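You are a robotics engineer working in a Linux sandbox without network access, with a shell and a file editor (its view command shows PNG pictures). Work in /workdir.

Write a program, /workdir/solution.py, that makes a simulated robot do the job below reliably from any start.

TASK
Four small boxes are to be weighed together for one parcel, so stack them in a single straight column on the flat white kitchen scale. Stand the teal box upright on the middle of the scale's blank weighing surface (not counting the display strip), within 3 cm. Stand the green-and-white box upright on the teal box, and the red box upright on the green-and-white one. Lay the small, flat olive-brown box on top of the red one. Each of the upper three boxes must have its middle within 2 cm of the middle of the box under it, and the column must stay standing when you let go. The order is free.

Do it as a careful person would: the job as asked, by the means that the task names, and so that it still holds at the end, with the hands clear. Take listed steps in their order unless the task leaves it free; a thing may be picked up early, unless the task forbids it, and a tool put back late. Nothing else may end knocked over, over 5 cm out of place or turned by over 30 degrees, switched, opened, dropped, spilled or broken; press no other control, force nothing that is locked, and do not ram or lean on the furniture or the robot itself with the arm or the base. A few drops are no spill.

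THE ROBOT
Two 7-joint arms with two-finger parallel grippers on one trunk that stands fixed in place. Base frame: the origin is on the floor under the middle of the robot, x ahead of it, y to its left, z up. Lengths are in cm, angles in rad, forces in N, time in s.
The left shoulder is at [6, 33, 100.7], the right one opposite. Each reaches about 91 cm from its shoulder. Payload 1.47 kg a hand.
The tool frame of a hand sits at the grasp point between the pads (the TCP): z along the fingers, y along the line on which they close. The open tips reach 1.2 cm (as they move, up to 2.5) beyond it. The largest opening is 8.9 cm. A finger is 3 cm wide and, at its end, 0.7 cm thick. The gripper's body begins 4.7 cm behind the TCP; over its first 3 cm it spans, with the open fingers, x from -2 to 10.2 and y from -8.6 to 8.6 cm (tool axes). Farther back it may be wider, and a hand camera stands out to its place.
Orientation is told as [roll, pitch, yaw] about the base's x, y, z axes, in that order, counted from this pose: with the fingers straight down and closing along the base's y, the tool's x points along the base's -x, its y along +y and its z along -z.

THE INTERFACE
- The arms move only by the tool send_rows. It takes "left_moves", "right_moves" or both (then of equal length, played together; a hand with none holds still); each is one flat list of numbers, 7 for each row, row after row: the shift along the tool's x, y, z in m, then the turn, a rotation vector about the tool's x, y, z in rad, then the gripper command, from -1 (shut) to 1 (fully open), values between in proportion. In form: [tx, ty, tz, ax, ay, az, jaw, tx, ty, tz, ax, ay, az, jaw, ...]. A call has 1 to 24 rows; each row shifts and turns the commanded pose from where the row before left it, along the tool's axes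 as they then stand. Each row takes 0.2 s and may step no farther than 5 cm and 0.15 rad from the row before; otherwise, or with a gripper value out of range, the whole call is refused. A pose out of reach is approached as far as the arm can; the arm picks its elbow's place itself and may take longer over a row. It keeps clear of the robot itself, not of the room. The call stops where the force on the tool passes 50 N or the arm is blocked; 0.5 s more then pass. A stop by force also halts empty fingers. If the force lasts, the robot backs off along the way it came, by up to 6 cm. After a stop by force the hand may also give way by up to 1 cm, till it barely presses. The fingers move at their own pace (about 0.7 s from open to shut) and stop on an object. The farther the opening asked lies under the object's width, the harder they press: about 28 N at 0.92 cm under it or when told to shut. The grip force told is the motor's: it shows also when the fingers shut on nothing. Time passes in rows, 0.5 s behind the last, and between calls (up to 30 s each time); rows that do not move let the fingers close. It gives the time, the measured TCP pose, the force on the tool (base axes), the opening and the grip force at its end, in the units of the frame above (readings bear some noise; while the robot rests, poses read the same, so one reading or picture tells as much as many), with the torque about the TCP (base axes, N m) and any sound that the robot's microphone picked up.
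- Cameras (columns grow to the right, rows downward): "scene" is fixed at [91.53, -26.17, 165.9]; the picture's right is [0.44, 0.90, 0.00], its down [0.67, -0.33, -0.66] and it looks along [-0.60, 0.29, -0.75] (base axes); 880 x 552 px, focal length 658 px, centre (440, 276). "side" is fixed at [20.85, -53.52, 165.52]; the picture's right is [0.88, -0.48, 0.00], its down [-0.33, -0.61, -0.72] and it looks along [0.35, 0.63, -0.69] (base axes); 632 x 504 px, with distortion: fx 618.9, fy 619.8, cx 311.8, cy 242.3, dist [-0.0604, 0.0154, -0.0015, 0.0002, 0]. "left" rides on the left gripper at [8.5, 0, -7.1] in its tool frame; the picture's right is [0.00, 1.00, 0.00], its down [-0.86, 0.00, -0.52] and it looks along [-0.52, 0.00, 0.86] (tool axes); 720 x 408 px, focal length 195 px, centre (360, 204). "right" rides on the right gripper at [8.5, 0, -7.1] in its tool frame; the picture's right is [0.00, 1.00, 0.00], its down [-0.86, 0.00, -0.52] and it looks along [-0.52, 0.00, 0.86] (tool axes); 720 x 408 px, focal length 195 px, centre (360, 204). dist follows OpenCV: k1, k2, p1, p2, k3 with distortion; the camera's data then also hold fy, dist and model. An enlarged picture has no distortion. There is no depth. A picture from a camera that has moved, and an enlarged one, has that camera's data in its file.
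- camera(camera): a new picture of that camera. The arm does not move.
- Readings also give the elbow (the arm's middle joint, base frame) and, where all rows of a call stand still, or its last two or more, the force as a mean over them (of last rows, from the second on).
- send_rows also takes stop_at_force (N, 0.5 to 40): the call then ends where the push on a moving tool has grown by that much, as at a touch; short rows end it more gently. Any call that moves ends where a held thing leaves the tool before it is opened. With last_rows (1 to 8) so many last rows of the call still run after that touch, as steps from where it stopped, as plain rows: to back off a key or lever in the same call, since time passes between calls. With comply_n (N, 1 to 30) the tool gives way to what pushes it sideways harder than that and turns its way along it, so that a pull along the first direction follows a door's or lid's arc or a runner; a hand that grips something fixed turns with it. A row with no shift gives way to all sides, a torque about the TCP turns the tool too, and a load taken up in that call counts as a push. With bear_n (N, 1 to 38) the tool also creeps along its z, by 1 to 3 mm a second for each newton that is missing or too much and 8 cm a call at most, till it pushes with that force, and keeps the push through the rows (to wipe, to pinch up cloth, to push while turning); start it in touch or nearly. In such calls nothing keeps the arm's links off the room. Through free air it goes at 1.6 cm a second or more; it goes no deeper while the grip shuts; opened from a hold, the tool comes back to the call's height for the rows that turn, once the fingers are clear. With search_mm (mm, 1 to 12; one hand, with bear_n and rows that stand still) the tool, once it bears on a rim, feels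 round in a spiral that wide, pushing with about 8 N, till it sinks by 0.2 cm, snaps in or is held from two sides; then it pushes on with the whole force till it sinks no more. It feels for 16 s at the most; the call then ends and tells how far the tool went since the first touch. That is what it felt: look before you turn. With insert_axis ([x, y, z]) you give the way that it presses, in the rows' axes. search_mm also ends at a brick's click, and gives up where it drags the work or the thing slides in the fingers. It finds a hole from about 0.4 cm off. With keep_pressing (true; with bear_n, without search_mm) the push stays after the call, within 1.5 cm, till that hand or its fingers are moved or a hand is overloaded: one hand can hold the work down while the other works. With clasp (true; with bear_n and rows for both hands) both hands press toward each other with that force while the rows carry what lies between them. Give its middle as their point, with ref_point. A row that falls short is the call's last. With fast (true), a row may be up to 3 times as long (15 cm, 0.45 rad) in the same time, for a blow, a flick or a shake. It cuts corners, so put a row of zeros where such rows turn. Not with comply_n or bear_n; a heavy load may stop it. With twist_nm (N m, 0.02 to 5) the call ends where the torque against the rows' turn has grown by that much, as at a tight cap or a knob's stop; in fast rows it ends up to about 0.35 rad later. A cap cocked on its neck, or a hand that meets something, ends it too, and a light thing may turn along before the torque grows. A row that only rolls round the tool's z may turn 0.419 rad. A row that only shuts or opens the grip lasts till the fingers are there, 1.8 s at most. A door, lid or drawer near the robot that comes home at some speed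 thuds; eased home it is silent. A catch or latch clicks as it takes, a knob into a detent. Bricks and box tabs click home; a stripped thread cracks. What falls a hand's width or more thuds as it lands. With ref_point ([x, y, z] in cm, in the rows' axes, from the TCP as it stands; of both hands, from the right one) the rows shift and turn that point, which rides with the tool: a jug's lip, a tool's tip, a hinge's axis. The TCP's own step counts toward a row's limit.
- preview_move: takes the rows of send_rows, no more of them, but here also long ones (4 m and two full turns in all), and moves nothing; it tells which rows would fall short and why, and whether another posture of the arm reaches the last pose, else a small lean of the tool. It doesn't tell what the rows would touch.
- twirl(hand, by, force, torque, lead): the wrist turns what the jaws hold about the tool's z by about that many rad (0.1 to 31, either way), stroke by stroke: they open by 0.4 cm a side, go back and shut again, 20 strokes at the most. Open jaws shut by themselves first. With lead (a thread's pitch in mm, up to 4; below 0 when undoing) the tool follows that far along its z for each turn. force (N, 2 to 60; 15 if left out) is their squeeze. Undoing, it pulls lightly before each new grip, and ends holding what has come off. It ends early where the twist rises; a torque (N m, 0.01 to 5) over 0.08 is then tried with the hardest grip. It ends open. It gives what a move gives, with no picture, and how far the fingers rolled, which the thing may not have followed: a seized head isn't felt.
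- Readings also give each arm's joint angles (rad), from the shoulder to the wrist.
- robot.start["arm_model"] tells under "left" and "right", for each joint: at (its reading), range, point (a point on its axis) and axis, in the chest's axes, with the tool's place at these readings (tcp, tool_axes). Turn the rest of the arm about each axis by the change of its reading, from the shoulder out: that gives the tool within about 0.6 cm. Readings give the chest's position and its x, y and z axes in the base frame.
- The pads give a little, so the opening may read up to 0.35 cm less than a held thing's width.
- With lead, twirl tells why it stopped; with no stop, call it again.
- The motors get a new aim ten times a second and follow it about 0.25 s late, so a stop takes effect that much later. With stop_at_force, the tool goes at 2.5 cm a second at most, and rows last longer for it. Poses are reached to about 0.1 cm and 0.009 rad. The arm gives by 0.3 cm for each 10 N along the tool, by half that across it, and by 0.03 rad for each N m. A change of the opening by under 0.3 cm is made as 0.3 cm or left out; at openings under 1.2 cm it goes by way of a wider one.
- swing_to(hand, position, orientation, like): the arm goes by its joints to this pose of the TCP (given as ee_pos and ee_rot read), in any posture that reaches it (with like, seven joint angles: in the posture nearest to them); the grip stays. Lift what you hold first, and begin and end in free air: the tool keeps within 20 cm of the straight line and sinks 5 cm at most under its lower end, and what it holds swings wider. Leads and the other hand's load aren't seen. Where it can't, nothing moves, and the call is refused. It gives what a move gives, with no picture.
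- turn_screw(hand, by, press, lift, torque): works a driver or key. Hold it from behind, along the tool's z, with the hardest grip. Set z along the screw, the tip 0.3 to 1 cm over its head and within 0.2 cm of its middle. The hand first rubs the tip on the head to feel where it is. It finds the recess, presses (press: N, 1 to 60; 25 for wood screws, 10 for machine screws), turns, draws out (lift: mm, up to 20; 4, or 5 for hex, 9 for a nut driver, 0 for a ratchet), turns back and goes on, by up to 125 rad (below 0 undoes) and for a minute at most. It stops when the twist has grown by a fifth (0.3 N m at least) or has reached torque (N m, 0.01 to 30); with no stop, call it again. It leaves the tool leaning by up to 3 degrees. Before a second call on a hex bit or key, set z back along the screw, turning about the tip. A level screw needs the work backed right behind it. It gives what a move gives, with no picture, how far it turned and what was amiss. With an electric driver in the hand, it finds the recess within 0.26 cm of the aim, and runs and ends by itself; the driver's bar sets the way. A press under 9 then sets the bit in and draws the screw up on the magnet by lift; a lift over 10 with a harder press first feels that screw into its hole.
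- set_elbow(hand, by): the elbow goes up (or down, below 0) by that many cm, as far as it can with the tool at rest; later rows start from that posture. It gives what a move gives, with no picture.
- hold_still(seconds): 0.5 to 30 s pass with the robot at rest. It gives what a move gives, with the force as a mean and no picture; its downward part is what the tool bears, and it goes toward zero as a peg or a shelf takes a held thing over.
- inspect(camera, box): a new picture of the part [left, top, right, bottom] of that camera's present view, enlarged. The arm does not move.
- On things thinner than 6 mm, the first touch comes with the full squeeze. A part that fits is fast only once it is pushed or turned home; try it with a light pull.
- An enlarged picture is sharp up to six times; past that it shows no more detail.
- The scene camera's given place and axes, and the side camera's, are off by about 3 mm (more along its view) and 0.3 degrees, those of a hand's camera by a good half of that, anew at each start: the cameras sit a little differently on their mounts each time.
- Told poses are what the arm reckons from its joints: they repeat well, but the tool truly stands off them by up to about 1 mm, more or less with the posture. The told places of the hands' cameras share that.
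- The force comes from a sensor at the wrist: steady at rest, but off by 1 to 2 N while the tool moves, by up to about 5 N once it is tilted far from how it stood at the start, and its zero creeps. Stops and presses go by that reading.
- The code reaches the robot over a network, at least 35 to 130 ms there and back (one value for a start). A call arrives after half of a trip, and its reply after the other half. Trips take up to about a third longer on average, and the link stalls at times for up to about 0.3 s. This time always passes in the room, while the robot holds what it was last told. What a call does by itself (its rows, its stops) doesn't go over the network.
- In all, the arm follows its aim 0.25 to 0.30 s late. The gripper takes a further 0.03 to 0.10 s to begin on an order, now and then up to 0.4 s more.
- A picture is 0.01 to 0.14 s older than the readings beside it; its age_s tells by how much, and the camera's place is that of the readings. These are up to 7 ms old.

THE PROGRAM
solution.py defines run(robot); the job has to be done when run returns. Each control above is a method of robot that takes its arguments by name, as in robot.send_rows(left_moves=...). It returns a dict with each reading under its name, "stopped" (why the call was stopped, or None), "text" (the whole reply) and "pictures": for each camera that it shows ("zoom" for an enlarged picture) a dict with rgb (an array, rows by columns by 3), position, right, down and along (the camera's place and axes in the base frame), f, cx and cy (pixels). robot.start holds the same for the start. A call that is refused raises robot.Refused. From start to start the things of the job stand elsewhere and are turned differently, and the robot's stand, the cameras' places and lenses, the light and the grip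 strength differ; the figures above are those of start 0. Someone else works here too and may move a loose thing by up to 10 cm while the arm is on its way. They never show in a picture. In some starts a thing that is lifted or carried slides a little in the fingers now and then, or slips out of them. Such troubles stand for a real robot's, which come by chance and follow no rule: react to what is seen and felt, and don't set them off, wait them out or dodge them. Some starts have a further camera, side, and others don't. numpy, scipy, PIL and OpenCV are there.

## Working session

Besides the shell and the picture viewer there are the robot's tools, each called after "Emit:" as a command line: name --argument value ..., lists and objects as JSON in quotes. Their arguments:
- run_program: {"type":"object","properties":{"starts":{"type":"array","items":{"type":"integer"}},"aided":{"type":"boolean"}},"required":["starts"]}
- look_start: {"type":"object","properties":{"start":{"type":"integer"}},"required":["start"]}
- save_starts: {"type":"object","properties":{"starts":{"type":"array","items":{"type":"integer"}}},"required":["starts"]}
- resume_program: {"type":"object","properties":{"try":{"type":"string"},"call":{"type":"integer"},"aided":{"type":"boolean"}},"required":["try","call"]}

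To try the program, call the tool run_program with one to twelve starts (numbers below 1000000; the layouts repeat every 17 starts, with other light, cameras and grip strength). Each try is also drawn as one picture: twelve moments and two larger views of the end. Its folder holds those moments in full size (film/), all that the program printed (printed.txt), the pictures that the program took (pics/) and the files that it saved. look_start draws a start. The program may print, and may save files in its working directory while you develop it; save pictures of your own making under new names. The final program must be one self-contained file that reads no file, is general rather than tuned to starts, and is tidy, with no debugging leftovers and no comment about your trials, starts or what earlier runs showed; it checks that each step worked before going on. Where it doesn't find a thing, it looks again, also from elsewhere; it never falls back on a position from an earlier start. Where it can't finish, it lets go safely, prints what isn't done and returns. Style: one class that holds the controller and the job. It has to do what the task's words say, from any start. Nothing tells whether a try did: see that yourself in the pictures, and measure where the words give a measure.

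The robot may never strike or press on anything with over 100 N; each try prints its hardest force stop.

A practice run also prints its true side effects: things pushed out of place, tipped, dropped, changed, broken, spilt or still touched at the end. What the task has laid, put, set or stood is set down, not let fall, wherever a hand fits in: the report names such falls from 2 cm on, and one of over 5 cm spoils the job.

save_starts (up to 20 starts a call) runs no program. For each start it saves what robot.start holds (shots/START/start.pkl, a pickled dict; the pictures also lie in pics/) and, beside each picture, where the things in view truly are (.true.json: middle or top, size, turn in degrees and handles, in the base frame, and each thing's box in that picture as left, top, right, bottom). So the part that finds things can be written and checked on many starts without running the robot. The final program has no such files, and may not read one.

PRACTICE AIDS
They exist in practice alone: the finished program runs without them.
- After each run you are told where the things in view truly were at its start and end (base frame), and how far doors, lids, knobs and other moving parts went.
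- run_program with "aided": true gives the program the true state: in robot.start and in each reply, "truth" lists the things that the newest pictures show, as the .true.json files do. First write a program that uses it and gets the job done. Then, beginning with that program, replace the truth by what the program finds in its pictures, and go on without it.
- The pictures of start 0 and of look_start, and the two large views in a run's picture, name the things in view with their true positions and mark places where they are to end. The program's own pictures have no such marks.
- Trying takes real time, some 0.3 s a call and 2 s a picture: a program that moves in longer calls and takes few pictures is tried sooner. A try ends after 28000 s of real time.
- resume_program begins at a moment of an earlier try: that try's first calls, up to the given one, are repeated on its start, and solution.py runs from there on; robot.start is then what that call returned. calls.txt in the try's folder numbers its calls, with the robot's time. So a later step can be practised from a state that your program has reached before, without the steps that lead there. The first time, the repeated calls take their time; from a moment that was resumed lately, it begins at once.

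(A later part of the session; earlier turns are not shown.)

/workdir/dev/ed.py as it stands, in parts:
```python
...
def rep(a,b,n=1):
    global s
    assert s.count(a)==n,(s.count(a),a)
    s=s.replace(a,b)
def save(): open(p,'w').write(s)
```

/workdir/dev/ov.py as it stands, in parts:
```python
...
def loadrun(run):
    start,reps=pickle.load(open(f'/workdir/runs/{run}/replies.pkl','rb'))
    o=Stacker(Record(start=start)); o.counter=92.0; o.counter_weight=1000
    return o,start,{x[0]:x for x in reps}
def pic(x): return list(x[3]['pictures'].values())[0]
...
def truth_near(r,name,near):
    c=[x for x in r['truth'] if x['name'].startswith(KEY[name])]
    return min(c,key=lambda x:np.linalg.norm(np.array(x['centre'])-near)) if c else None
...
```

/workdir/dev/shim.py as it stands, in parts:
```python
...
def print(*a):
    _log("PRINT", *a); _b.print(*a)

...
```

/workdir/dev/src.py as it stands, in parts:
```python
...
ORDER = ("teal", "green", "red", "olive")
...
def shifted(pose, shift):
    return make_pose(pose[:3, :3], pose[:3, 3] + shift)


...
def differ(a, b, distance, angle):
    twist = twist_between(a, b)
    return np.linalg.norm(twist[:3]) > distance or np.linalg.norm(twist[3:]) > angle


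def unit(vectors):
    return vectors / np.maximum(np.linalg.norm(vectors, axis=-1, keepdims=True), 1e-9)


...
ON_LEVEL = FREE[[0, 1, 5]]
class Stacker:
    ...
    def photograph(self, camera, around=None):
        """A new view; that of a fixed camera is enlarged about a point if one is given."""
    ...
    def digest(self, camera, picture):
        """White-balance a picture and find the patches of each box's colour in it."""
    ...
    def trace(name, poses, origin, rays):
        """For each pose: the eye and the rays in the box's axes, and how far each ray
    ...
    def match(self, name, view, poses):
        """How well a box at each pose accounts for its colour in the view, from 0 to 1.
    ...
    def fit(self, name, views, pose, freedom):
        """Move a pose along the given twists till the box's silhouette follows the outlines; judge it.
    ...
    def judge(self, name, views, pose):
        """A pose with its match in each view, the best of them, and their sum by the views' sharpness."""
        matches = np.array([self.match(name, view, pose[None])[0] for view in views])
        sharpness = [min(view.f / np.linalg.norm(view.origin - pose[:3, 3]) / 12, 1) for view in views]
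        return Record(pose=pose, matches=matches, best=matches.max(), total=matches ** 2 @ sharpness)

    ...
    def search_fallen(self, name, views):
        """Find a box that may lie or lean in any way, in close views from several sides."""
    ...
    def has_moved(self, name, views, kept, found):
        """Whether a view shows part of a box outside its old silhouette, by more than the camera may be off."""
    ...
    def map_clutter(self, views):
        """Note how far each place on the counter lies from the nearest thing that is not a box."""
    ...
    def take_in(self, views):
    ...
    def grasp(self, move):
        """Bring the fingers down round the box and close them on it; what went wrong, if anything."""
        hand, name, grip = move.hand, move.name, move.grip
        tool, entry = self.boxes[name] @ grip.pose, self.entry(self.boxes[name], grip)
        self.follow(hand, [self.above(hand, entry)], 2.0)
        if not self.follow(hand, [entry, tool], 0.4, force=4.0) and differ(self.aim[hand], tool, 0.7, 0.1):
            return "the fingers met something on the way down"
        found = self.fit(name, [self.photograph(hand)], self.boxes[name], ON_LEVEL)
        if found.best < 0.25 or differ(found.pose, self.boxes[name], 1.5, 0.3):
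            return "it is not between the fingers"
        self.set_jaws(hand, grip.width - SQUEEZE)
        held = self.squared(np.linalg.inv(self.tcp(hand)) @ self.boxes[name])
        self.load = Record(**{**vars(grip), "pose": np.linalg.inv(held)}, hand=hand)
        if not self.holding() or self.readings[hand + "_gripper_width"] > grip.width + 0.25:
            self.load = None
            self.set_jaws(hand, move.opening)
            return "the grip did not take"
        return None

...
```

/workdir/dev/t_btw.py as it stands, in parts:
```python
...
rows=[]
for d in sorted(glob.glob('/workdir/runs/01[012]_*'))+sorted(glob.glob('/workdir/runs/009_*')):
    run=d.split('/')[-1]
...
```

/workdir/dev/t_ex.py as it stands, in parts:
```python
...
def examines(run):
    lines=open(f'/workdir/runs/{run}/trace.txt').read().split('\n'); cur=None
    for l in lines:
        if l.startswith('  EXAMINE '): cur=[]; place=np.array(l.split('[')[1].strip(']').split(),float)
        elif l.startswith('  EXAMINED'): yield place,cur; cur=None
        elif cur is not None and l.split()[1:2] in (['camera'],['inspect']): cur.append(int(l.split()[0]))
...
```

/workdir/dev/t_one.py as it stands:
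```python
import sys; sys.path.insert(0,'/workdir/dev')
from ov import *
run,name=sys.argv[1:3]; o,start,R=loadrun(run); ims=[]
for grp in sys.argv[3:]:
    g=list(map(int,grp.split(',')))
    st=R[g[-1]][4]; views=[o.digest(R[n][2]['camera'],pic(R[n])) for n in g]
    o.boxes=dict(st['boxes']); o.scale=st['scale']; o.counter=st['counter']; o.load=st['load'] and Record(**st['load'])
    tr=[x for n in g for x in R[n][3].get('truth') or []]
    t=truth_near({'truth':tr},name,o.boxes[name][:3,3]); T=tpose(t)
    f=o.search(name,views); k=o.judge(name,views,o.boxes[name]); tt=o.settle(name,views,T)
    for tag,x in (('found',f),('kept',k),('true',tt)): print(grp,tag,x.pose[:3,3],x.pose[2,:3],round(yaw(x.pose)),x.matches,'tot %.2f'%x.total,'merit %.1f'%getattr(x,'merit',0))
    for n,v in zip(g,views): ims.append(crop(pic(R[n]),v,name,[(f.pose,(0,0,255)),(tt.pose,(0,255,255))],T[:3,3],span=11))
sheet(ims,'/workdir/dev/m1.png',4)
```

```bash
cd /workdir && sed -i "s/+sorted(glob.glob('\/workdir\/runs\/009_\*'))//" dev/t_btw.py && time python3 dev/t_btw.py
```

```text
147
010_start5 437 teal lean -25 fit 0.07 kept 0.68 shift 6.61 turn 0.01 true-err 0.19
012_start200 119 green lean 45 fit 0.47 kept 0.48 shift 0.21 turn 0.01 true-err 0.19
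012_start202 177 red lean -12 fit 0.63 kept 0.61 shift 0.19 turn 0.01 true-err 0.40
012_start204 92 green lean 0 fit 0.66 kept 0.85 shift 2.05 turn 0.01 true-err 0.37
012_start204 164 teal lean 0 fit 0.67 kept 0.70 shift 1.19 turn 0.45 true-err 0.48
012_start204 241 teal lean -0 fit 0.70 kept 0.69 shift 0.09 turn 0.00 true-err 0.50
012_start205 325 red lean 45 fit 0.71 kept 0.71 shift 0.09 turn 0.00 true-err 0.14
011_start7 12 teal lean 0 fit 0.74 kept 0.73 shift 0.07 turn 0.02 true-err 0.44
012_start203 46 teal lean -7 fit 0.75 kept 0.74 shift 0.10 turn 0.19 true-err 0.16
012_start201 255 olive lean 12 fit 0.75 kept 0.76 shift 0.22 turn 0.02 true-err 0.20
010_start5 218 red lean 45 fit 0.76 kept 0.76 shift 0.08 turn 0.00 true-err 0.24
012_start205 108 red lean 45 fit 0.76 kept 0.90 shift 1.14 turn 0.03 true-err 1.07
012_start203 12 teal lean 0 fit 0.77 kept 0.78 shift 0.02 turn 0.00 true-err 0.31
011_start10 37 teal lean 12 fit 0.77 kept 0.76 shift 0.15 turn 0.03 true-err 0.62

010_start5 437 teal lean -25 fit 0.07 kept 0.68 shift 6.61 turn 0.01 true-err 0.19
012_start204 92 green lean 0 fit 0.66 kept 0.85 shift 2.05 turn 0.01 true-err 0.37
012_start202 148 red lean 12 fit 0.79 kept 0.93 shift 1.70 turn 0.00 true-err 0.37
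012_start202 61 red lean 32 fit 0.95 kept 0.97 shift 1.33 turn 0.00 true-err 0.37
012_start204 164 teal lean 0 fit 0.67 kept 0.70 shift 1.19 turn 0.45 true-err 0.48
012_start206 94 red lean 32 fit 0.95 kept 0.97 shift 1.19 turn 0.00 true-err 0.29
011_start11 61 red lean 32 fit 0.98 kept 0.99 shift 1.18 turn 0.00 true-err 0.15
010_start4 63 red lean 24 fit 0.96 kept 0.98 shift 1.18 turn 0.01 true-err 0.30
012_start205 108 red lean 45 fit 0.76 kept 0.90 shift 1.14 turn 0.03 true-err 1.07
012_start201 84 red lean 32 fit 0.96 kept 0.99 shift 1.11 turn 0.01 true-err 0.18
real	0m5.296s
user	0m5.005s
sys	0m0.556s
```

```bash
cd /workdir && cat > dev/t_btw2.py <<'EOF'
import sys,glob,re; sys.path.insert(0,'/workdir/dev')
from ov import *
res={}
for d in sorted(glob.glob('/workdir/runs/01[012]_*')):
    run=d.split('/')[-1]
    o,start,R=loadrun(run)
    lines=open(d+'/trace.txt').read().split('\n'); name=None; prev=''
    for l in lines:
        if l.startswith('  MOVE ') and 'none' not in l: name=l.split()[1]; lean=l.split()[4]
        m=re.match(r'(\d+) camera',l)
        if m and "'stop_at_force': 4.0" in prev and int(m[1]) in R:
            n=int(m[1]); st=R[n][4]
            if st['load']: prev=l; continue
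            o.boxes=dict(st['boxes']); o.scale=st.get('scale'); o.counter=st.get('counter',92); o.load=None
            v=o.digest(R[n][2]['camera'],pic(R[n])); k0=o.boxes[name]
            along=unit(np.cross(v.axes[0],Z))
            for s in (0,-2,2,-3,3,-5,5,-8,8):
                k=shifted(k0,s*along)
                f=o.fit(name,[v],k,ON_LEVEL); kk=o.judge(name,[v],k)
                old=f.best<.25 or differ(f.pose,k,1.5,.3)
                new=kk.best<.33 or (f.best>1.1*kk.best and differ(f.pose,k,1.5,.3))
                res.setdefault(s,[]).append((old,new,kk.best))
        if re.match(r'\d+ ',l): prev=l
for s,r in res.items():
    r=np.array(r,float); print(s,len(r),r[:,0].sum(),r[:,1].sum(),np.percentile(r[:,2],[0,10,50,90,100]))
EOF
time python3 dev/t_btw2.py
```

```text
0 147 4.0 0.0 [0.48 0.83 0.97 1.   1.  ]
-2 147 99.0 98.0 [0.36 0.58 0.73 0.83 0.9 ]
2 147 147.0 144.0 [0.29 0.55 0.7  0.77 0.83]
-3 147 116.0 103.0 [0.23 0.48 0.6  0.68 0.74]
3 147 147.0 146.0 [0.32 0.44 0.61 0.75 0.84]
-5 147 133.0 130.0 [0.   0.27 0.41 0.45 0.48]
5 147 147.0 147.0 [0.12 0.31 0.49 0.65 0.73]
-8 147 147.0 147.0 [0.   0.   0.15 0.28 0.3 ]
8 147 146.0 147.0 [0.   0.15 0.28 0.45 0.57]
real	0m16.722s
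user	0m16.414s
sys	0m0.566s
```

```bash
cd /workdir && cat dev/t_ex.py; cat dev/ed.py; python3 - <<'EOF'
import sys; sys.path.insert(0,'dev')
from ed import *
rep('''        found = self.fit(name, [self.photograph(hand)], self.boxes[name], ON_LEVEL)
        if found.best < 0.25 or differ(found.pose, self.boxes[name], 1.5, 0.3):
            return "it is not between the fingers"
''','''        views = [self.photograph(hand)]
        kept, found = self.judge(name, views, self.boxes[name]), self.fit(name, views, self.boxes[name], ON_LEVEL)
        if kept.best < 0.38 or (found.best > 1.1 * kept.best and differ(found.pose, kept.pose, 1.5, 0.3)):
            return "it is not between the fingers"
''')
save()
EOF
```

```text
import sys; sys.path.insert(0,'/workdir/dev')
from ov import *
def examines(run):
    lines=open(f'/workdir/runs/{run}/trace.txt').read().split('\n'); cur=None
    for l in lines:
        if l.startswith('  EXAMINE '): cur=[]; place=np.array(l.split('[')[1].strip(']').split(),float)
        elif l.startswith('  EXAMINED'): yield place,cur; cur=None
        elif cur is not None and l.split()[1:2] in (['camera'],['inspect']): cur.append(int(l.split()[0]))
if __name__=='__main__':
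  ims=[]
  for run in sys.argv[1:]:
    o,start,R=loadrun(run)
    sv=[o.digest(*x) for x in start['pictures'].items()]; o.take_in(sv); o.map_clutter(sv)
    for place,g in examines(run):
        st=R[g[-1]][4]; views=[o.digest(R[n][2]['camera'],pic(R[n])) for n in g]
        o.boxes=dict(st['boxes']); o.scale=st['scale']; o.counter=st['counter']; o.load=None
        o.dbg=None
        name=min(ORDER,key=lambda n:np.linalg.norm(o.boxes[n][:3,3]-place))
        o.take_in(views); lv=o.search(name,views); f=o.search_fallen(name,views)
        t=truth_near({'truth':[x for n in g for x in R[n][3].get('truth') or []]},name,f.pose[:3,3])
        print(run,g,name,'level',lv.pose[:3,3],'%.0f'%lv.merit,lv.matches,'final',f.pose[:3,3],f.pose[2,:3],'%.0f'%f.merit,f.matches,o.dbg and np.array(o.dbg),'true',t and (t['centre'],t['tilt']))
        ims+=([crop(pic(R[n]),v,name,[(f.pose,(0,255,255)),(lv.pose,(0,0,255))],f.pose[:3,3],size=330,span=7) for n,v in zip(g,views)]+[np.zeros((330,330,3),np.uint8)]*3)[:4]
  sheet(ims,'/workdir/dev/m1.png',4)
p='/workdir/dev/src.py'; s=open(p).read()
def rep(a,b,n=1):
    global s
    assert s.count(a)==n,(s.count(a),a)
    s=s.replace(a,b)
def save(): open(p,'w').write(s)
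```

```bash
cd /workdir && cat > dev/t_ex2.py <<'EOF'
import sys,glob; sys.path.insert(0,'/workdir/dev')
from ov import *
from t_ex import examines
for d in sys.argv[1:]:
    run=d.split('/')[-1]
    o,start,R=loadrun(run)
    sv=[o.digest(*x) for x in start['pictures'].items()]; o.take_in(sv); o.map_clutter(sv)
    for place,g in examines(run):
        st=R[g[-1]][4]; views=[o.digest(R[n][2]['camera'],pic(R[n])) for n in g]
        o.boxes=dict(st['boxes']); o.scale=st['scale']; o.counter=st['counter']; o.load=None
        o.take_in(views)
        for name in ORDER:
            if np.linalg.norm(o.boxes[name][:3,3]-place)>=10: continue
            k=o.judge(name,views,o.boxes[name]); f=o.search_fallen(name,views)
            t=truth_near({'truth':[x for n in g for x in R[n][3].get('truth') or []]},name,f.pose[:3,3])
            if not t: continue
            e=lambda p:'%.2f/%2.0f'%(np.linalg.norm((p[:3,3]-t['centre'])[:2]),abs(np.degrees(np.arccos(np.clip(p[2,2],-1,1)))-t['tilt']))
            print(run[4:],g[0],'%-5s'%name,'same' if o.boxes[name] is st['boxes'][name] else 'new ','kept',e(k.pose),'%.2f'%k.total,k.matches,'found',e(f.pose),'%.2f'%f.total,f.matches,'moved' if o.has_moved(name,views,k,f) else '','ratio %.2f'%(f.total/max(k.total,1e-3)),'tilt',t['tilt'],flush=True)
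EOF
(python3 dev/t_ex2.py runs/012_start20[0-3] > /tmp/e1.txt 2>&1 &  python3 dev/t_ex2.py runs/012_start20[4-7] > /tmp/e2.txt 2>&1; wait); cat /tmp/e1.txt /tmp/e2.txt
```

```text
start200 15 teal  same kept 0.13/ 0 2.95 [0.94 0.89 0.88 0.98] found 0.10/ 0 2.97 [0.93 0.88 0.92 0.98]  ratio 1.01 tilt 0
start200 74 teal  same kept 0.39/ 0 1.97 [0.76 0.88 0.68 0.7 ] found 0.14/ 0 2.04 [0.77 0.87 0.72 0.73]  ratio 1.03 tilt 0
start200 74 green new  kept 0.09/ 0 1.34 [0.49 0.79 0.47 0.71] found 0.09/ 0 1.34 [0.49 0.79 0.47 0.71]  ratio 1.00 tilt 90
start201 15 teal  same kept 0.24/ 0 2.31 [0.97 0.82 0.68 0.71] found 0.28/ 0 2.26 [0.97 0.78 0.66 0.73]  ratio 0.98 tilt 0
start201 97 teal  same kept 0.11/ 0 1.50 [0.82 0.65 0.55 0.56] found 0.43/ 0 1.51 [0.86 0.6  0.56 0.55]  ratio 1.01 tilt 0
start201 97 red   same kept 0.76/ 0 1.83 [0.92 0.32 0.75 0.8 ] found 0.06/ 0 2.05 [0.95 0.31 0.84 0.87]  ratio 1.12 tilt 90
start201 108 teal  same kept 0.43/ 0 1.49 [0.92 0.6  0.28 0.66] found 0.38/ 0 1.43 [0.87 0.64 0.3  0.61]  ratio 0.96 tilt 0
start201 108 green same kept 0.04/ 0 2.38 [0.79 0.68 0.97 0.91] found 0.07/ 0 2.37 [0.77 0.67 0.99 0.91]  ratio 0.99 tilt 0
start202 74 teal  same kept 0.54/ 0 1.42 [0.56 0.56 0.82 0.7 ] found 4.14/ 0 0.09 [0.12 0.12 0.28 0.  ]  ratio 0.06 tilt 0
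start202 74 green same kept 0.39/ 0 2.08 [0.69 0.7  0.62 0.91] found 0.03/ 0 2.47 [0.76 0.8  0.67 0.95]  ratio 1.19 tilt 0
start202 74 red   same kept 0.28/ 0 2.91 [0.97 0.97 0.96 0.73] found 0.44/ 0 2.85 [0.93 0.98 0.96 0.72]  ratio 0.98 tilt 0
start202 157 red   same kept 0.10/ 0 2.97 [0.84 0.95 1.   0.93] found 0.06/ 0 3.01 [0.85 0.95 1.   0.93]  ratio 1.01 tilt 0
start202 207 teal  same kept 0.21/ 0 2.75 [0.85 0.98 0.9  0.8 ] found 0.16/ 0 2.74 [0.79 0.94 0.97 0.85]  ratio 1.00 tilt 0
start203 26 teal  same kept 1.31/23 2.02 [0.78 0.88 0.67 0.6 ] found 0.09/ 0 3.07 [0.99 0.93 0.85 0.92] moved ratio 1.52 tilt 23
start203 26 green same kept 0.38/ 0 2.94 [0.89 0.92 0.92 0.95] found 0.18/ 0 2.92 [0.84 0.91 0.97 0.98]  ratio 0.99 tilt 0
start204 74 teal  same kept 0.42/ 0 1.32 [0.67 0.72 0.29 0.68] found 1.31/ 0 1.05 [0.5  0.68 0.29 0.67]  ratio 0.80 tilt 0
start204 74 green same kept 0.02/ 0 2.58 [0.86 0.82 0.69 0.97] found 0.27/ 0 2.65 [0.84 0.86 0.71 0.97]  ratio 1.03 tilt 0
start204 74 red   same kept 0.87/ 0 1.58 [0.08 0.87 0.66 0.87] found 0.12/ 0 2.08 [0.08 0.97 0.82 1.  ]  ratio 1.31 tilt 0
start204 100 teal  same kept 1.31/ 0 0.68 [0.52 0.58 0.2  0.31] found 0.66/ 0 1.04 [0.69 0.65 0.33 0.35]  ratio 1.52 tilt 0
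start204 100 green same kept 0.22/ 0 2.76 [0.87 0.85 0.98 0.89] found 0.16/ 0 2.74 [0.84 0.87 0.97 0.9 ]  ratio 0.99 tilt 0
start204 100 red   same kept 0.13/ 0 2.06 [0.08 0.99 0.97 0.97] found 0.24/ 0 2.05 [0.08 0.99 0.94 0.99]  ratio 1.00 tilt 0
start204 147 teal  same kept 0.20/ 0 2.48 [0.8  0.92 0.85 0.79] found 0.34/ 0 2.60 [0.84 0.94 0.89 0.77]  ratio 1.05 tilt 0
start204 147 red   same kept 0.13/ 0 3.16 [0.94 1.   0.98 0.86] found 0.23/ 0 3.17 [0.95 1.   0.98 0.86]  ratio 1.00 tilt 0
start204 172 teal  same kept 0.39/ 0 2.41 [0.9  0.86 0.84 0.69] found 0.33/ 0 2.78 [0.88 0.97 0.91 0.81]  ratio 1.15 tilt 0
start204 172 red   same kept 0.13/ 0 3.22 [0.94 0.99 0.99 0.92] found 0.22/ 0 3.24 [0.94 1.   0.99 0.92]  ratio 1.00 tilt 0
start205 77 red   new  kept 0.08/14 2.26 [0.89 0.65 0.86 0.86] found 0.08/14 2.26 [0.89 0.65 0.86 0.86]  ratio 1.00 tilt 104
start205 88 teal  same kept 0.21/ 0 1.28 [0.84 0.65 0.26 0.43] found 0.66/ 0 1.45 [0.94 0.63 0.26 0.5 ]  ratio 1.13 tilt 0
start205 88 green same kept 0.21/ 0 2.04 [0.65 0.64 1.   0.8 ] found 0.23/ 0 2.05 [0.67 0.62 1.   0.81]  ratio 1.01 tilt 0
start205 118 red   same kept 0.29/16 1.99 [0.75 0.72 0.85 0.71] found 0.44/16 1.97 [0.79 0.71 0.76 0.76]  ratio 0.99 tilt 106
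start205 129 teal  same kept 0.66/ 0 1.30 [0.88 0.64 0.41 0.09] found 0.68/ 0 1.48 [0.75 0.83 0.59 0.08]  ratio 1.14 tilt 0
start205 129 green same kept 0.23/ 0 2.31 [0.71 0.64 0.91 0.85] found 0.03/ 0 2.43 [0.71 0.68 0.91 0.89]  ratio 1.05 tilt 0
start205 129 olive same kept 56.06/90 0.09 [0.21 0.23 0.   0.  ] found 54.12/97 0.16 [0.25 0.32 0.   0.  ]  ratio 1.75 tilt 0
start205 165 olive same kept 0.41/ 0 3.35 [0.99 0.96 0.98 1.  ] found 0.31/ 0 3.36 [0.99 0.94 1.   1.  ]  ratio 1.00 tilt 0
start205 221 red   same kept 0.15/17 2.27 [0.79 0.82 0.91 0.7 ] found 0.81/17 1.92 [0.74 0.75 0.84 0.63]  ratio 0.84 tilt 107
start205 232 teal  same kept 0.56/ 0 1.54 [0.84 0.69 0.7  0.13] found 0.52/ 0 1.78 [0.83 0.77 0.82 0.13]  ratio 1.16 tilt 0
start205 232 green same kept 0.03/ 0 2.35 [0.71 0.68 1.   0.7 ] found 0.05/ 0 2.39 [0.74 0.69 1.   0.7 ]  ratio 1.02 tilt 0
start205 232 olive same kept 54.67/90 0.10 [0.19 0.25 0.   0.  ] found 53.68/88 0.34 [0.18 0.56 0.   0.  ]  ratio 3.60 tilt 0
start205 270 olive same kept 0.60/ 0 3.19 [0.97 0.95 0.94 0.97] found 0.24/ 0 3.39 [1.   0.96 1.   1.  ]  ratio 1.06 tilt 0
start205 280 red   same kept 8.60/ 0 1.33 [0.91 0.7  0.   0.07] found 0.10/ 0 1.03 [0.1  0.14 0.9  0.86]  ratio 0.78 tilt 90
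start205 344 olive new  kept 0.13/ 0 2.63 [1.   0.97 1.   0.34] found 0.13/ 0 2.63 [1.   0.97 1.   0.34]  ratio 1.00 tilt 0
start206 52 teal  same kept 0.10/ 0 2.02 [0.8  0.77 0.79 0.75] found 0.29/ 0 2.12 [0.82 0.77 0.85 0.74]  ratio 1.05 tilt 0
start206 52 green same kept 0.05/ 0 3.00 [0.9  0.93 0.96 0.95] found 0.20/ 0 3.21 [0.97 0.96 0.99 0.93]  ratio 1.07 tilt 0
start207 75 red   same kept 0.26/ 0 2.68 [0.9  0.99 0.66 0.87] found 0.16/ 0 2.69 [0.89 0.99 0.71 0.86]  ratio 1.00 tilt 90
start207 88 teal  same kept 0.42/ 0 1.11 [0.51 0.87 0.23 0.34] found 1.15/ 0 0.99 [0.41 0.88 0.17 0.23]  ratio 0.89 tilt 0
start207 88 green same kept 0.22/ 0 2.33 [0.84 0.83 0.81 0.79] found 0.13/ 0 2.31 [0.82 0.82 0.82 0.81]  ratio 0.99 tilt 0
```

```bash
cd /workdir && cat dev/t_moved.py; grep -n "MOVED olive" -B8 -A6 runs/012_start205/trace.txt | grep -v "TEXT\|preview" | cut -c1-170 | head -90
```

```text
import sys,glob,os; sys.path.insert(0,'/workdir/dev')
from ov import *
noside='ns' in sys.argv
runs=[a for a in sys.argv[1:] if a!='ns']
def true_of(tr,name,allboxes):
    c=[x for x in tr if x['name'].startswith(KEY[name])]
    return c
for run in runs:
    o,start,R=loadrun(run); ns=sorted(R); groups=[]
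    for n in ns:
        if groups and n==groups[-1][-1]+1 and R[n][2]['camera'] not in HANDS and R[n][2]['camera'] not in [R[m][2]['camera'] for m in groups[-1]]: groups[-1].append(n)
        else: groups.append([n])
    cnt=0
    for g in groups:
        if len(g)<2 or len(R[g[-1]])<5: continue
        st=R[g[-1]][4]; views=[o.digest(R[n][2]['camera'],pic(R[n])) for n in g if not (noside and R[n][2]['camera']=='side')]
        tr=[x for n in g for x in R[n][3].get('truth') or []]
        o.boxes=dict(st['boxes']); o.scale=st['scale']; o.counter=st['counter']; o.load=st['load'] and Record(**st['load'])
        for name in ORDER:
            if o.load and o.load.name==name: continue
            before=o.boxes[name]; o.unseen=set(); o.update_box(name,views); after=o.boxes[name]; cnt+=1
            c=[np.array(x['centre']) for x in tr if x['name'].startswith(KEY[name])]
            if not c: continue
            e0,e1=(min(np.linalg.norm(x-p[:3,3]) for x in c) for p in (before,after))
            moved=after is not before
            if moved or e0>1.0 or o.unseen: print(run,g[0],name,'MOVED' if moved else 'kept','unseen' if o.unseen else '','err before %.1f after %.1f'%(e0,e1),'FALSE' if moved and e0<0.8 else 'MISS' if e1>1.2 else '')
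    print(run,cnt,'checks',flush=True)
176-119 inspect {'camera': 'side', 'box': [295, 186, 599, 429]} t=None
178-121 send_rows left 19 {} t=203.6 [ 59.79   4.86 105.18] [-0.16  0.47  2.32] [0.2 0.4 0.2] 8.88 0.0 q[ 1.8  0.6 -1.6] sag5  
179-122 camera {'camera': 'left'} t=None
181-124 send_rows left 14 {} t=207.4 [ 60.03   8.85 104.21] [ 0.48  0.15 -2.32] [ 0.3 -0.1  0.8] 8.88 0.0 q[ 1.7  0.8 -1.7] sag8  
182-125 set_elbow left 0 {'hand': 'left', 'by': 8.28944000992847} t=208.9 [ 60.01   8.83 104.22] [ 0.48  0.15 -2.32] [0.1 0.4 0.4] 8.88 0.0 q[ 1.7  0.2 -1.4] sag0  
183-126 camera {'camera': 'left'} t=None
184:  MOVED olive
185-  SEEN counter 91.83 scale [55.33 -9.  ] unseen  unsettled {'olive', 'red'} built 2
186-     olive [ 54.22 -11.69  95.88] up[0. 1. 0.] yaw-111  WRONG true [42.8, 43.2, 93.2] yaw -90.0 tilt 0
187-  EXAMINED counter 91.83 scale [55.33 -9.  ] unseen  unsettled {'olive'} built 2
188-     red [63.17  3.93 93.33] up[-0.  1.  0.] yaw154  WRONG true [63.4, 4.3, 94.4] yaw -27.0 tilt 106
189-  EXAMINE [ 54.22 -11.69  95.88]
--
203-  MOVE green right lean 12 w 3.0 d 4.9 open 5.6 rel 5.6 cost 1.4 counter [50.    8.   95.33] up[0. 0. 1.] yaw150 cpu 4.5
204-138 send_rows right 1 {} t=234.8 [ 54.34  -8.84 111.93] [-0.   -0.   -1.57] [ 0.2  0.7 -0.2] 5.56 0.0 q[0.3 0.3 0.2] sag-0  
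206-140 send_rows right 18 {} t=239.2 [ 55.43  -8.76 112.52] [0.   0.2  2.62] [0.5 0.6 0.1] 5.56 0.1 q[0.5 0.2 0.1] sag0  
207-141 camera {'camera': 'right'} t=None
208-142 camera {'camera': 'scene'} t=None
209-143 camera {'camera': 'side'} t=None
210:  MOVED olive
211-  SEEN counter 91.83 scale [55.33 -9.  ] unseen  unsettled {'olive'} built 2
212-     olive [42.66 42.81 93.08] up[0. 0. 1.] yaw-89
213-144 send_rows right 2 {} t=242.2 [ 55.57  -8.63 112.57] [-0.    0.21  2.61] [ 0.2  0.8 -0.1] 5.56 0.0 q[0.5 0.2 0.1] sag-0  
214-145 send_rows right 17 {'stop_at_force': 4.0} t=246.2 [ 55.63  -8.68 105.82] [-0.    0.2   2.61] [ 0.2  0.8 -0.1] 5.56 0.1 q[0.4 0.2 0.1] sag0  
215-146 camera {'camera': 'right'} t=None
216-147 send_rows right 1 {} t=248.0 [ 55.62  -8.68 105.82] [-0.    0.21  2.61] [0.2 0.8 0. ] 2.92 22.6 q[0.4 0.2 0.1] sag0  
--
317-222 inspect {'camera': 'side', 'box': [296, 185, 600, 428]} t=None
318-223 send_rows right 1 {} t=363.0 [ 31.78 -71.95 105.79] [ 0.    0.   -2.54] [-0.2  0.6  0. ] 8.83 0.0 q[ 0.4 -0.2 -1.3] sag0  
320-225 send_rows right 23 {} t=368.8 [ 60.23   3.12 105.13] [ 0.11  0.48 -2.33] [0.2 0.9 0.3] 8.83 0.0 q[ 0.8  0.2 -0.3] sag0  
321-226 camera {'camera': 'right'} t=None
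323-228 send_rows right 14 {} t=372.5 [ 56.46   3.26 103.46] [ 0.49 -0.1  -0.81] [ 0.   0.8 -0.3] 8.83 0.0 q[ 0.7  0.1 -0. ] sag-0  
324-229 camera {'camera': 'right'} t=None
325:  MOVED olive
326-  SEEN counter 91.92 scale [55.33 -8.67] unseen  unsettled {'olive', 'red'} built 2
327-     olive [ 55.29 -10.02  97.47] up[-1.  0.  0.] yaw153  WRONG true [42.8, 43.2, 93.2] yaw -90.0 tilt 0
328-  EXAMINED counter 91.92 scale [55.33 -8.67] unseen  unsettled {'olive'} built 2
329-     red [63.8   4.96 93.42] up[0. 1. 0.] yaw154  WRONG true [63.4, 4.2, 94.4] yaw -27.0 tilt 107
330-  EXAMINE [ 55.29 -10.02  97.47]
--
346-  MOVE green right lean 12 w 3.0 d 4.9 open 5.6 rel 5.6 cost 1.5 counter [50.    8.   95.42] up[-0. -0.  1.] yaw150 cpu 4.3
347-242 send_rows right 1 {} t=402.0 [ 55.28 -12.98 112.11] [0.   0.   1.57] [-0.3  0.6  0.1] 5.56 0.1 q[ 0.8  0.3 -0.5] sag0  
349-244 send_rows right 10 {} t=404.7 [ 55.4   -9.53 112.78] [0.   0.21 2.62] [0.1 0.7 0.1] 5.56 0.0 q[ 0.9  0.2 -0.4] sag0  
350-245 camera {'camera': 'right'} t=None
351-246 camera {'camera': 'scene'} t=None
352-247 camera {'camera': 'side'} t=None
353:  MOVED olive
354-  SEEN counter 91.92 scale [55.33 -9.  ] unseen  unsettled {'olive'} built 2
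355-     olive [42.59 42.63 93.17] up[0. 0. 1.] yaw91
356-248 send_rows right 2 {} t=407.6 [ 55.38  -9.62 112.82] [0.   0.21 2.62] [0.2 0.8 0.1] 5.56 0.0 q[ 0.9  0.2 -0.4] sag-0  
357-249 send_rows right 17 {'stop_at_force': 4.0} t=411.6 [ 55.41  -9.62 106.08] [0.   0.21 2.62] [0.  0.8 0.3] 5.56 0.1 q[ 0.9  0.2 -0.4] sag0  
358-250 camera {'camera': 'right'} t=None
359-251 send_rows right 1 {} t=413.6 [ 55.41  -9.62 106.05] [0.   0.21 2.62] [0.  0.9 0.5] 2.92 22.5 q[ 0.9  0.2 -0.4] sag0  
--
472-334 send_rows left 11 {'stop_at_force': 4.0} t=538.8 [ 52.6   11.78 100.29] [ 0.01 -0.78 -1.96] [-0.2 -0.5 -0.5] 6.84 19.5 q[ 0.8  0.3 -0.9] sag1  
473-335 send_rows left 24 {'stop_at_force': 2.5} t=543.3 [52.61 11.73 97.89] [ 0.01 -0.78 -1.96] [0.2 0.1 0.8] 6.84 19.8 q[ 0.8  0.4 -0.8] sag1 STOP stopped in row 19 (le
475-336 send_rows left 1 {} t=544.5 [52.6  11.74 97.89] [ 0.01 -0.78 -1.95] [0.2 0.1 0.3] 8.88 0.1 q[ 0.8  0.4 -0.8] sag1  
476-337 send_rows left 7 {} t=546.4 [ 52.59  11.72 104.49] [ 0.01 -0.78 -1.95] [ 0.2  0.  -0.1] 8.88 0.0 q[ 0.8  0.3 -0.8] sag0  
477-338 camera {'camera': 'left'} t=None
478-339 camera {'camera': 'scene'} t=None
479-340 camera {'camera': 'side'} t=None
480:  MOVED olive
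481-  SEEN counter 91.88 scale [55.33 -9.  ] unseen  unsettled {'olive'} built 2
482-     red [51.9   9.98 96.13] up[1. 0. 0.] yaw-25
483-     olive [44.1  46.11 97.75] up[0. 0. 1.] yaw-96  WRONG true [42.8, 43.2, 93.2] yaw -90.0 tilt 0
484-  EXAMINE [44.1  46.11 97.75]
486-342 send_rows left 19 {} t=553.1 [ 31.61  71.85 105.56] [-0.    0.01  2.55] [ 0.  -0.3  0.1] 8.88 0.0 q[ 0.8 -0.7 -1.3] sag7  
--
488-344 inspect {'camera': 'scene', 'box': [237, 195, 805, 552]} t=None
489-345 inspect {'camera': 'side', 'box': [173, 42, 409, 230]} t=None
491-347 send_rows left 11 {} t=557.8 [ 41.13  44.11 109.35] [-0.17  0.47  3.11] [-0.3  0.4 -0.2] 8.88 0.0 q[ 0.  -0.8 -0.2] sag1  
492-348 camera {'camera': 'left'} t=None
494-350 send_rows left 14 {} t=561.6 [ 38.39  47.04 108.48] [ 0.48  0.15 -1.52] [ 0.4 -0.1  0. ] 8.88 0.0 q[-0.4 -0.8 -0. ] sag-0  
495-351 camera {'camera': 'left'} t=None
496:  MOVED olive
497-  SEEN counter 91.88 scale [55.33 -8.67] unseen {'green'} unsettled {'olive'} built 2
498-     olive [42.67 43.2  93.13] up[0. 0. 1.] yaw90
499-  EXAMINED counter 91.88 scale [55.33 -8.67] unseen {'green'} unsettled  built 2
501-353 send_rows left 18 {} t=575.9 [ 31.63  71.92 105.65] [-0.    0.01  2.55] [ 0.1  0.1 -0.6] 8.88 0.1 q[ 0.1 -0.1 -1. ] sag0  
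```

```bash
cd /workdir && python3 dev/t_one.py 012_start205 olive 118,119,122,126 338,339,340 221,222,226,229
```

```text
118,119,122,126 found [ 54.22 -11.69  95.88] [0. 1. 0.] -111 [0.26 0.24 0.07 0.52] tot 0.26 merit 1.2
118,119,122,126 kept [43.09 43.57 93.08] [0. 0. 1.] 89 [0. 0. 0. 0.] tot 0.00 merit 0.0
118,119,122,126 true [42.8  43.2  93.08] [0. 0. 1.] -90 [0. 0. 0. 0.] tot 0.00 merit 0.0
338,339,340 found [44.06 46.13 97.73] [0. 0. 1.] -96 [0.99 0.99 0.16] tot 1.35 merit 38.5
338,339,340 kept [42.58 43.1  93.13] [0. 0. 1.] -90 [0.   1.   0.97] tot 1.13 merit 0.0
338,339,340 true [42.82 43.06 93.13] [0. 0. 1.] -92 [0.   1.   0.99] tot 1.15 merit 30.5
221,222,226,229 found [ 55.28 -10.03  97.47] [-1.  0.  0.] 153 [0.24 0.24 0.47 0.05] tot 0.26 merit 1.2
221,222,226,229 kept [42.51 43.08 93.17] [-0. -0.  1.] -90 [0. 0. 0. 0.] tot 0.00 merit 0.0
221,222,226,229 true [42.8  43.2  93.17] [0. 0. 1.] -90 [0. 0. 0. 0.] tot 0.00 merit 0.0
```

View /workdir/dev/m1.png

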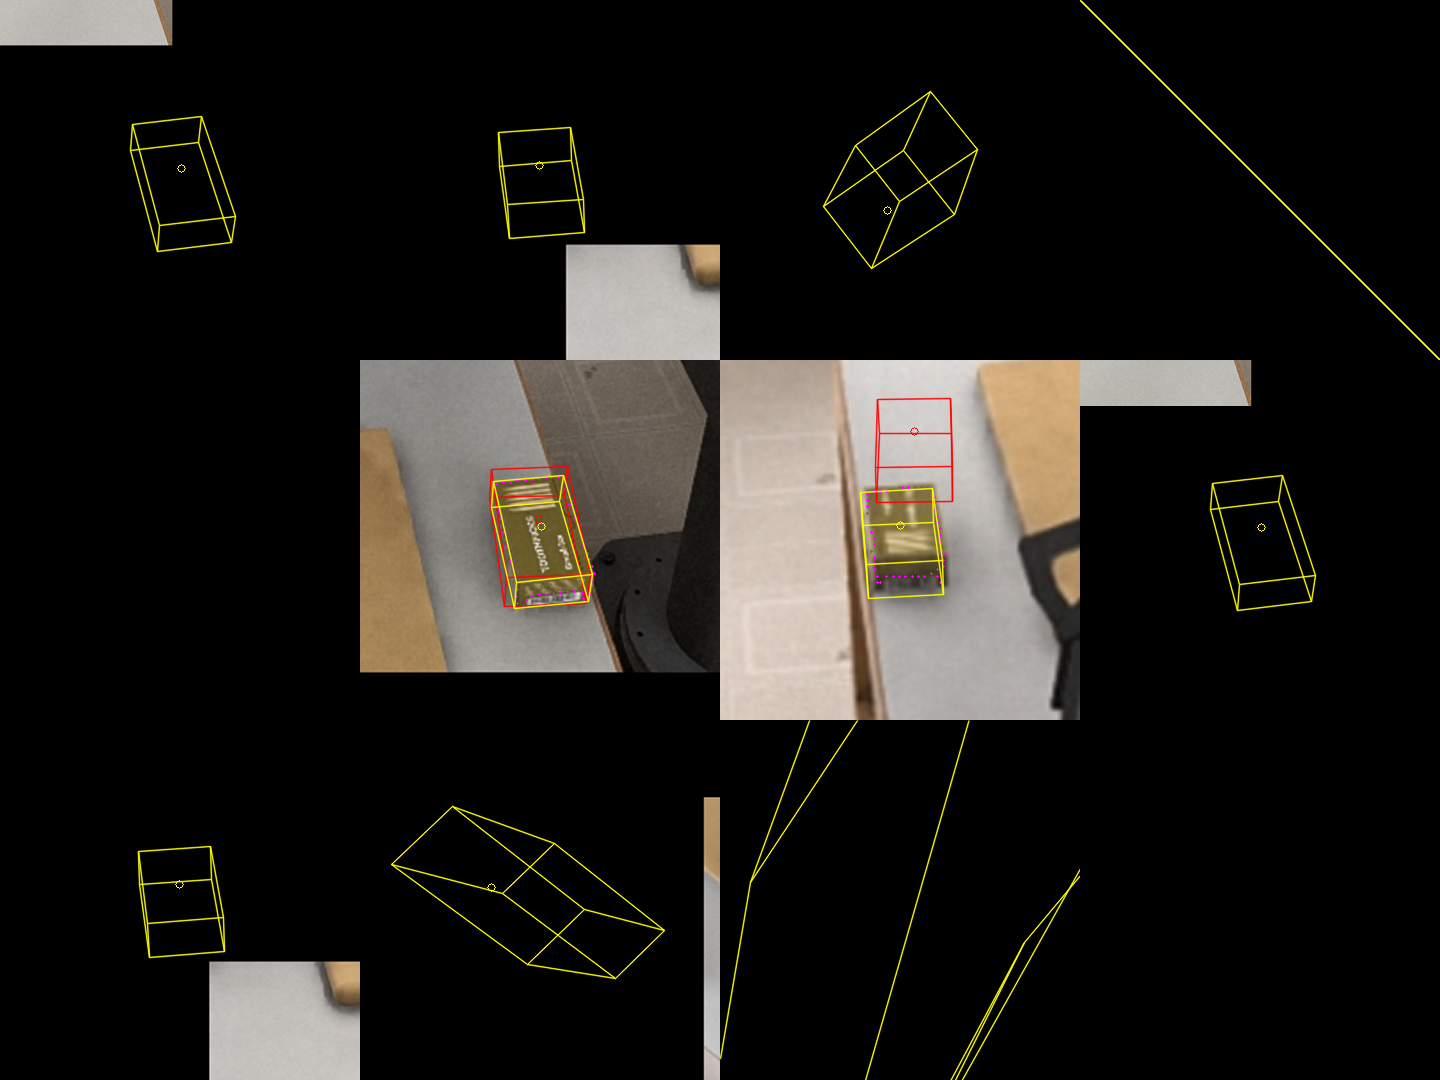

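```bash
cd /workdir && sed 's/T\[:3,3\],span=11/f.pose[:3,3],span=9/' dev/t_one.py > dev/t_one2.py && python3 dev/t_one2.py 012_start205 olive 118,119,122,126 221,222,226,229 338,339,340 >/dev/null
```

```text
(no output)
```

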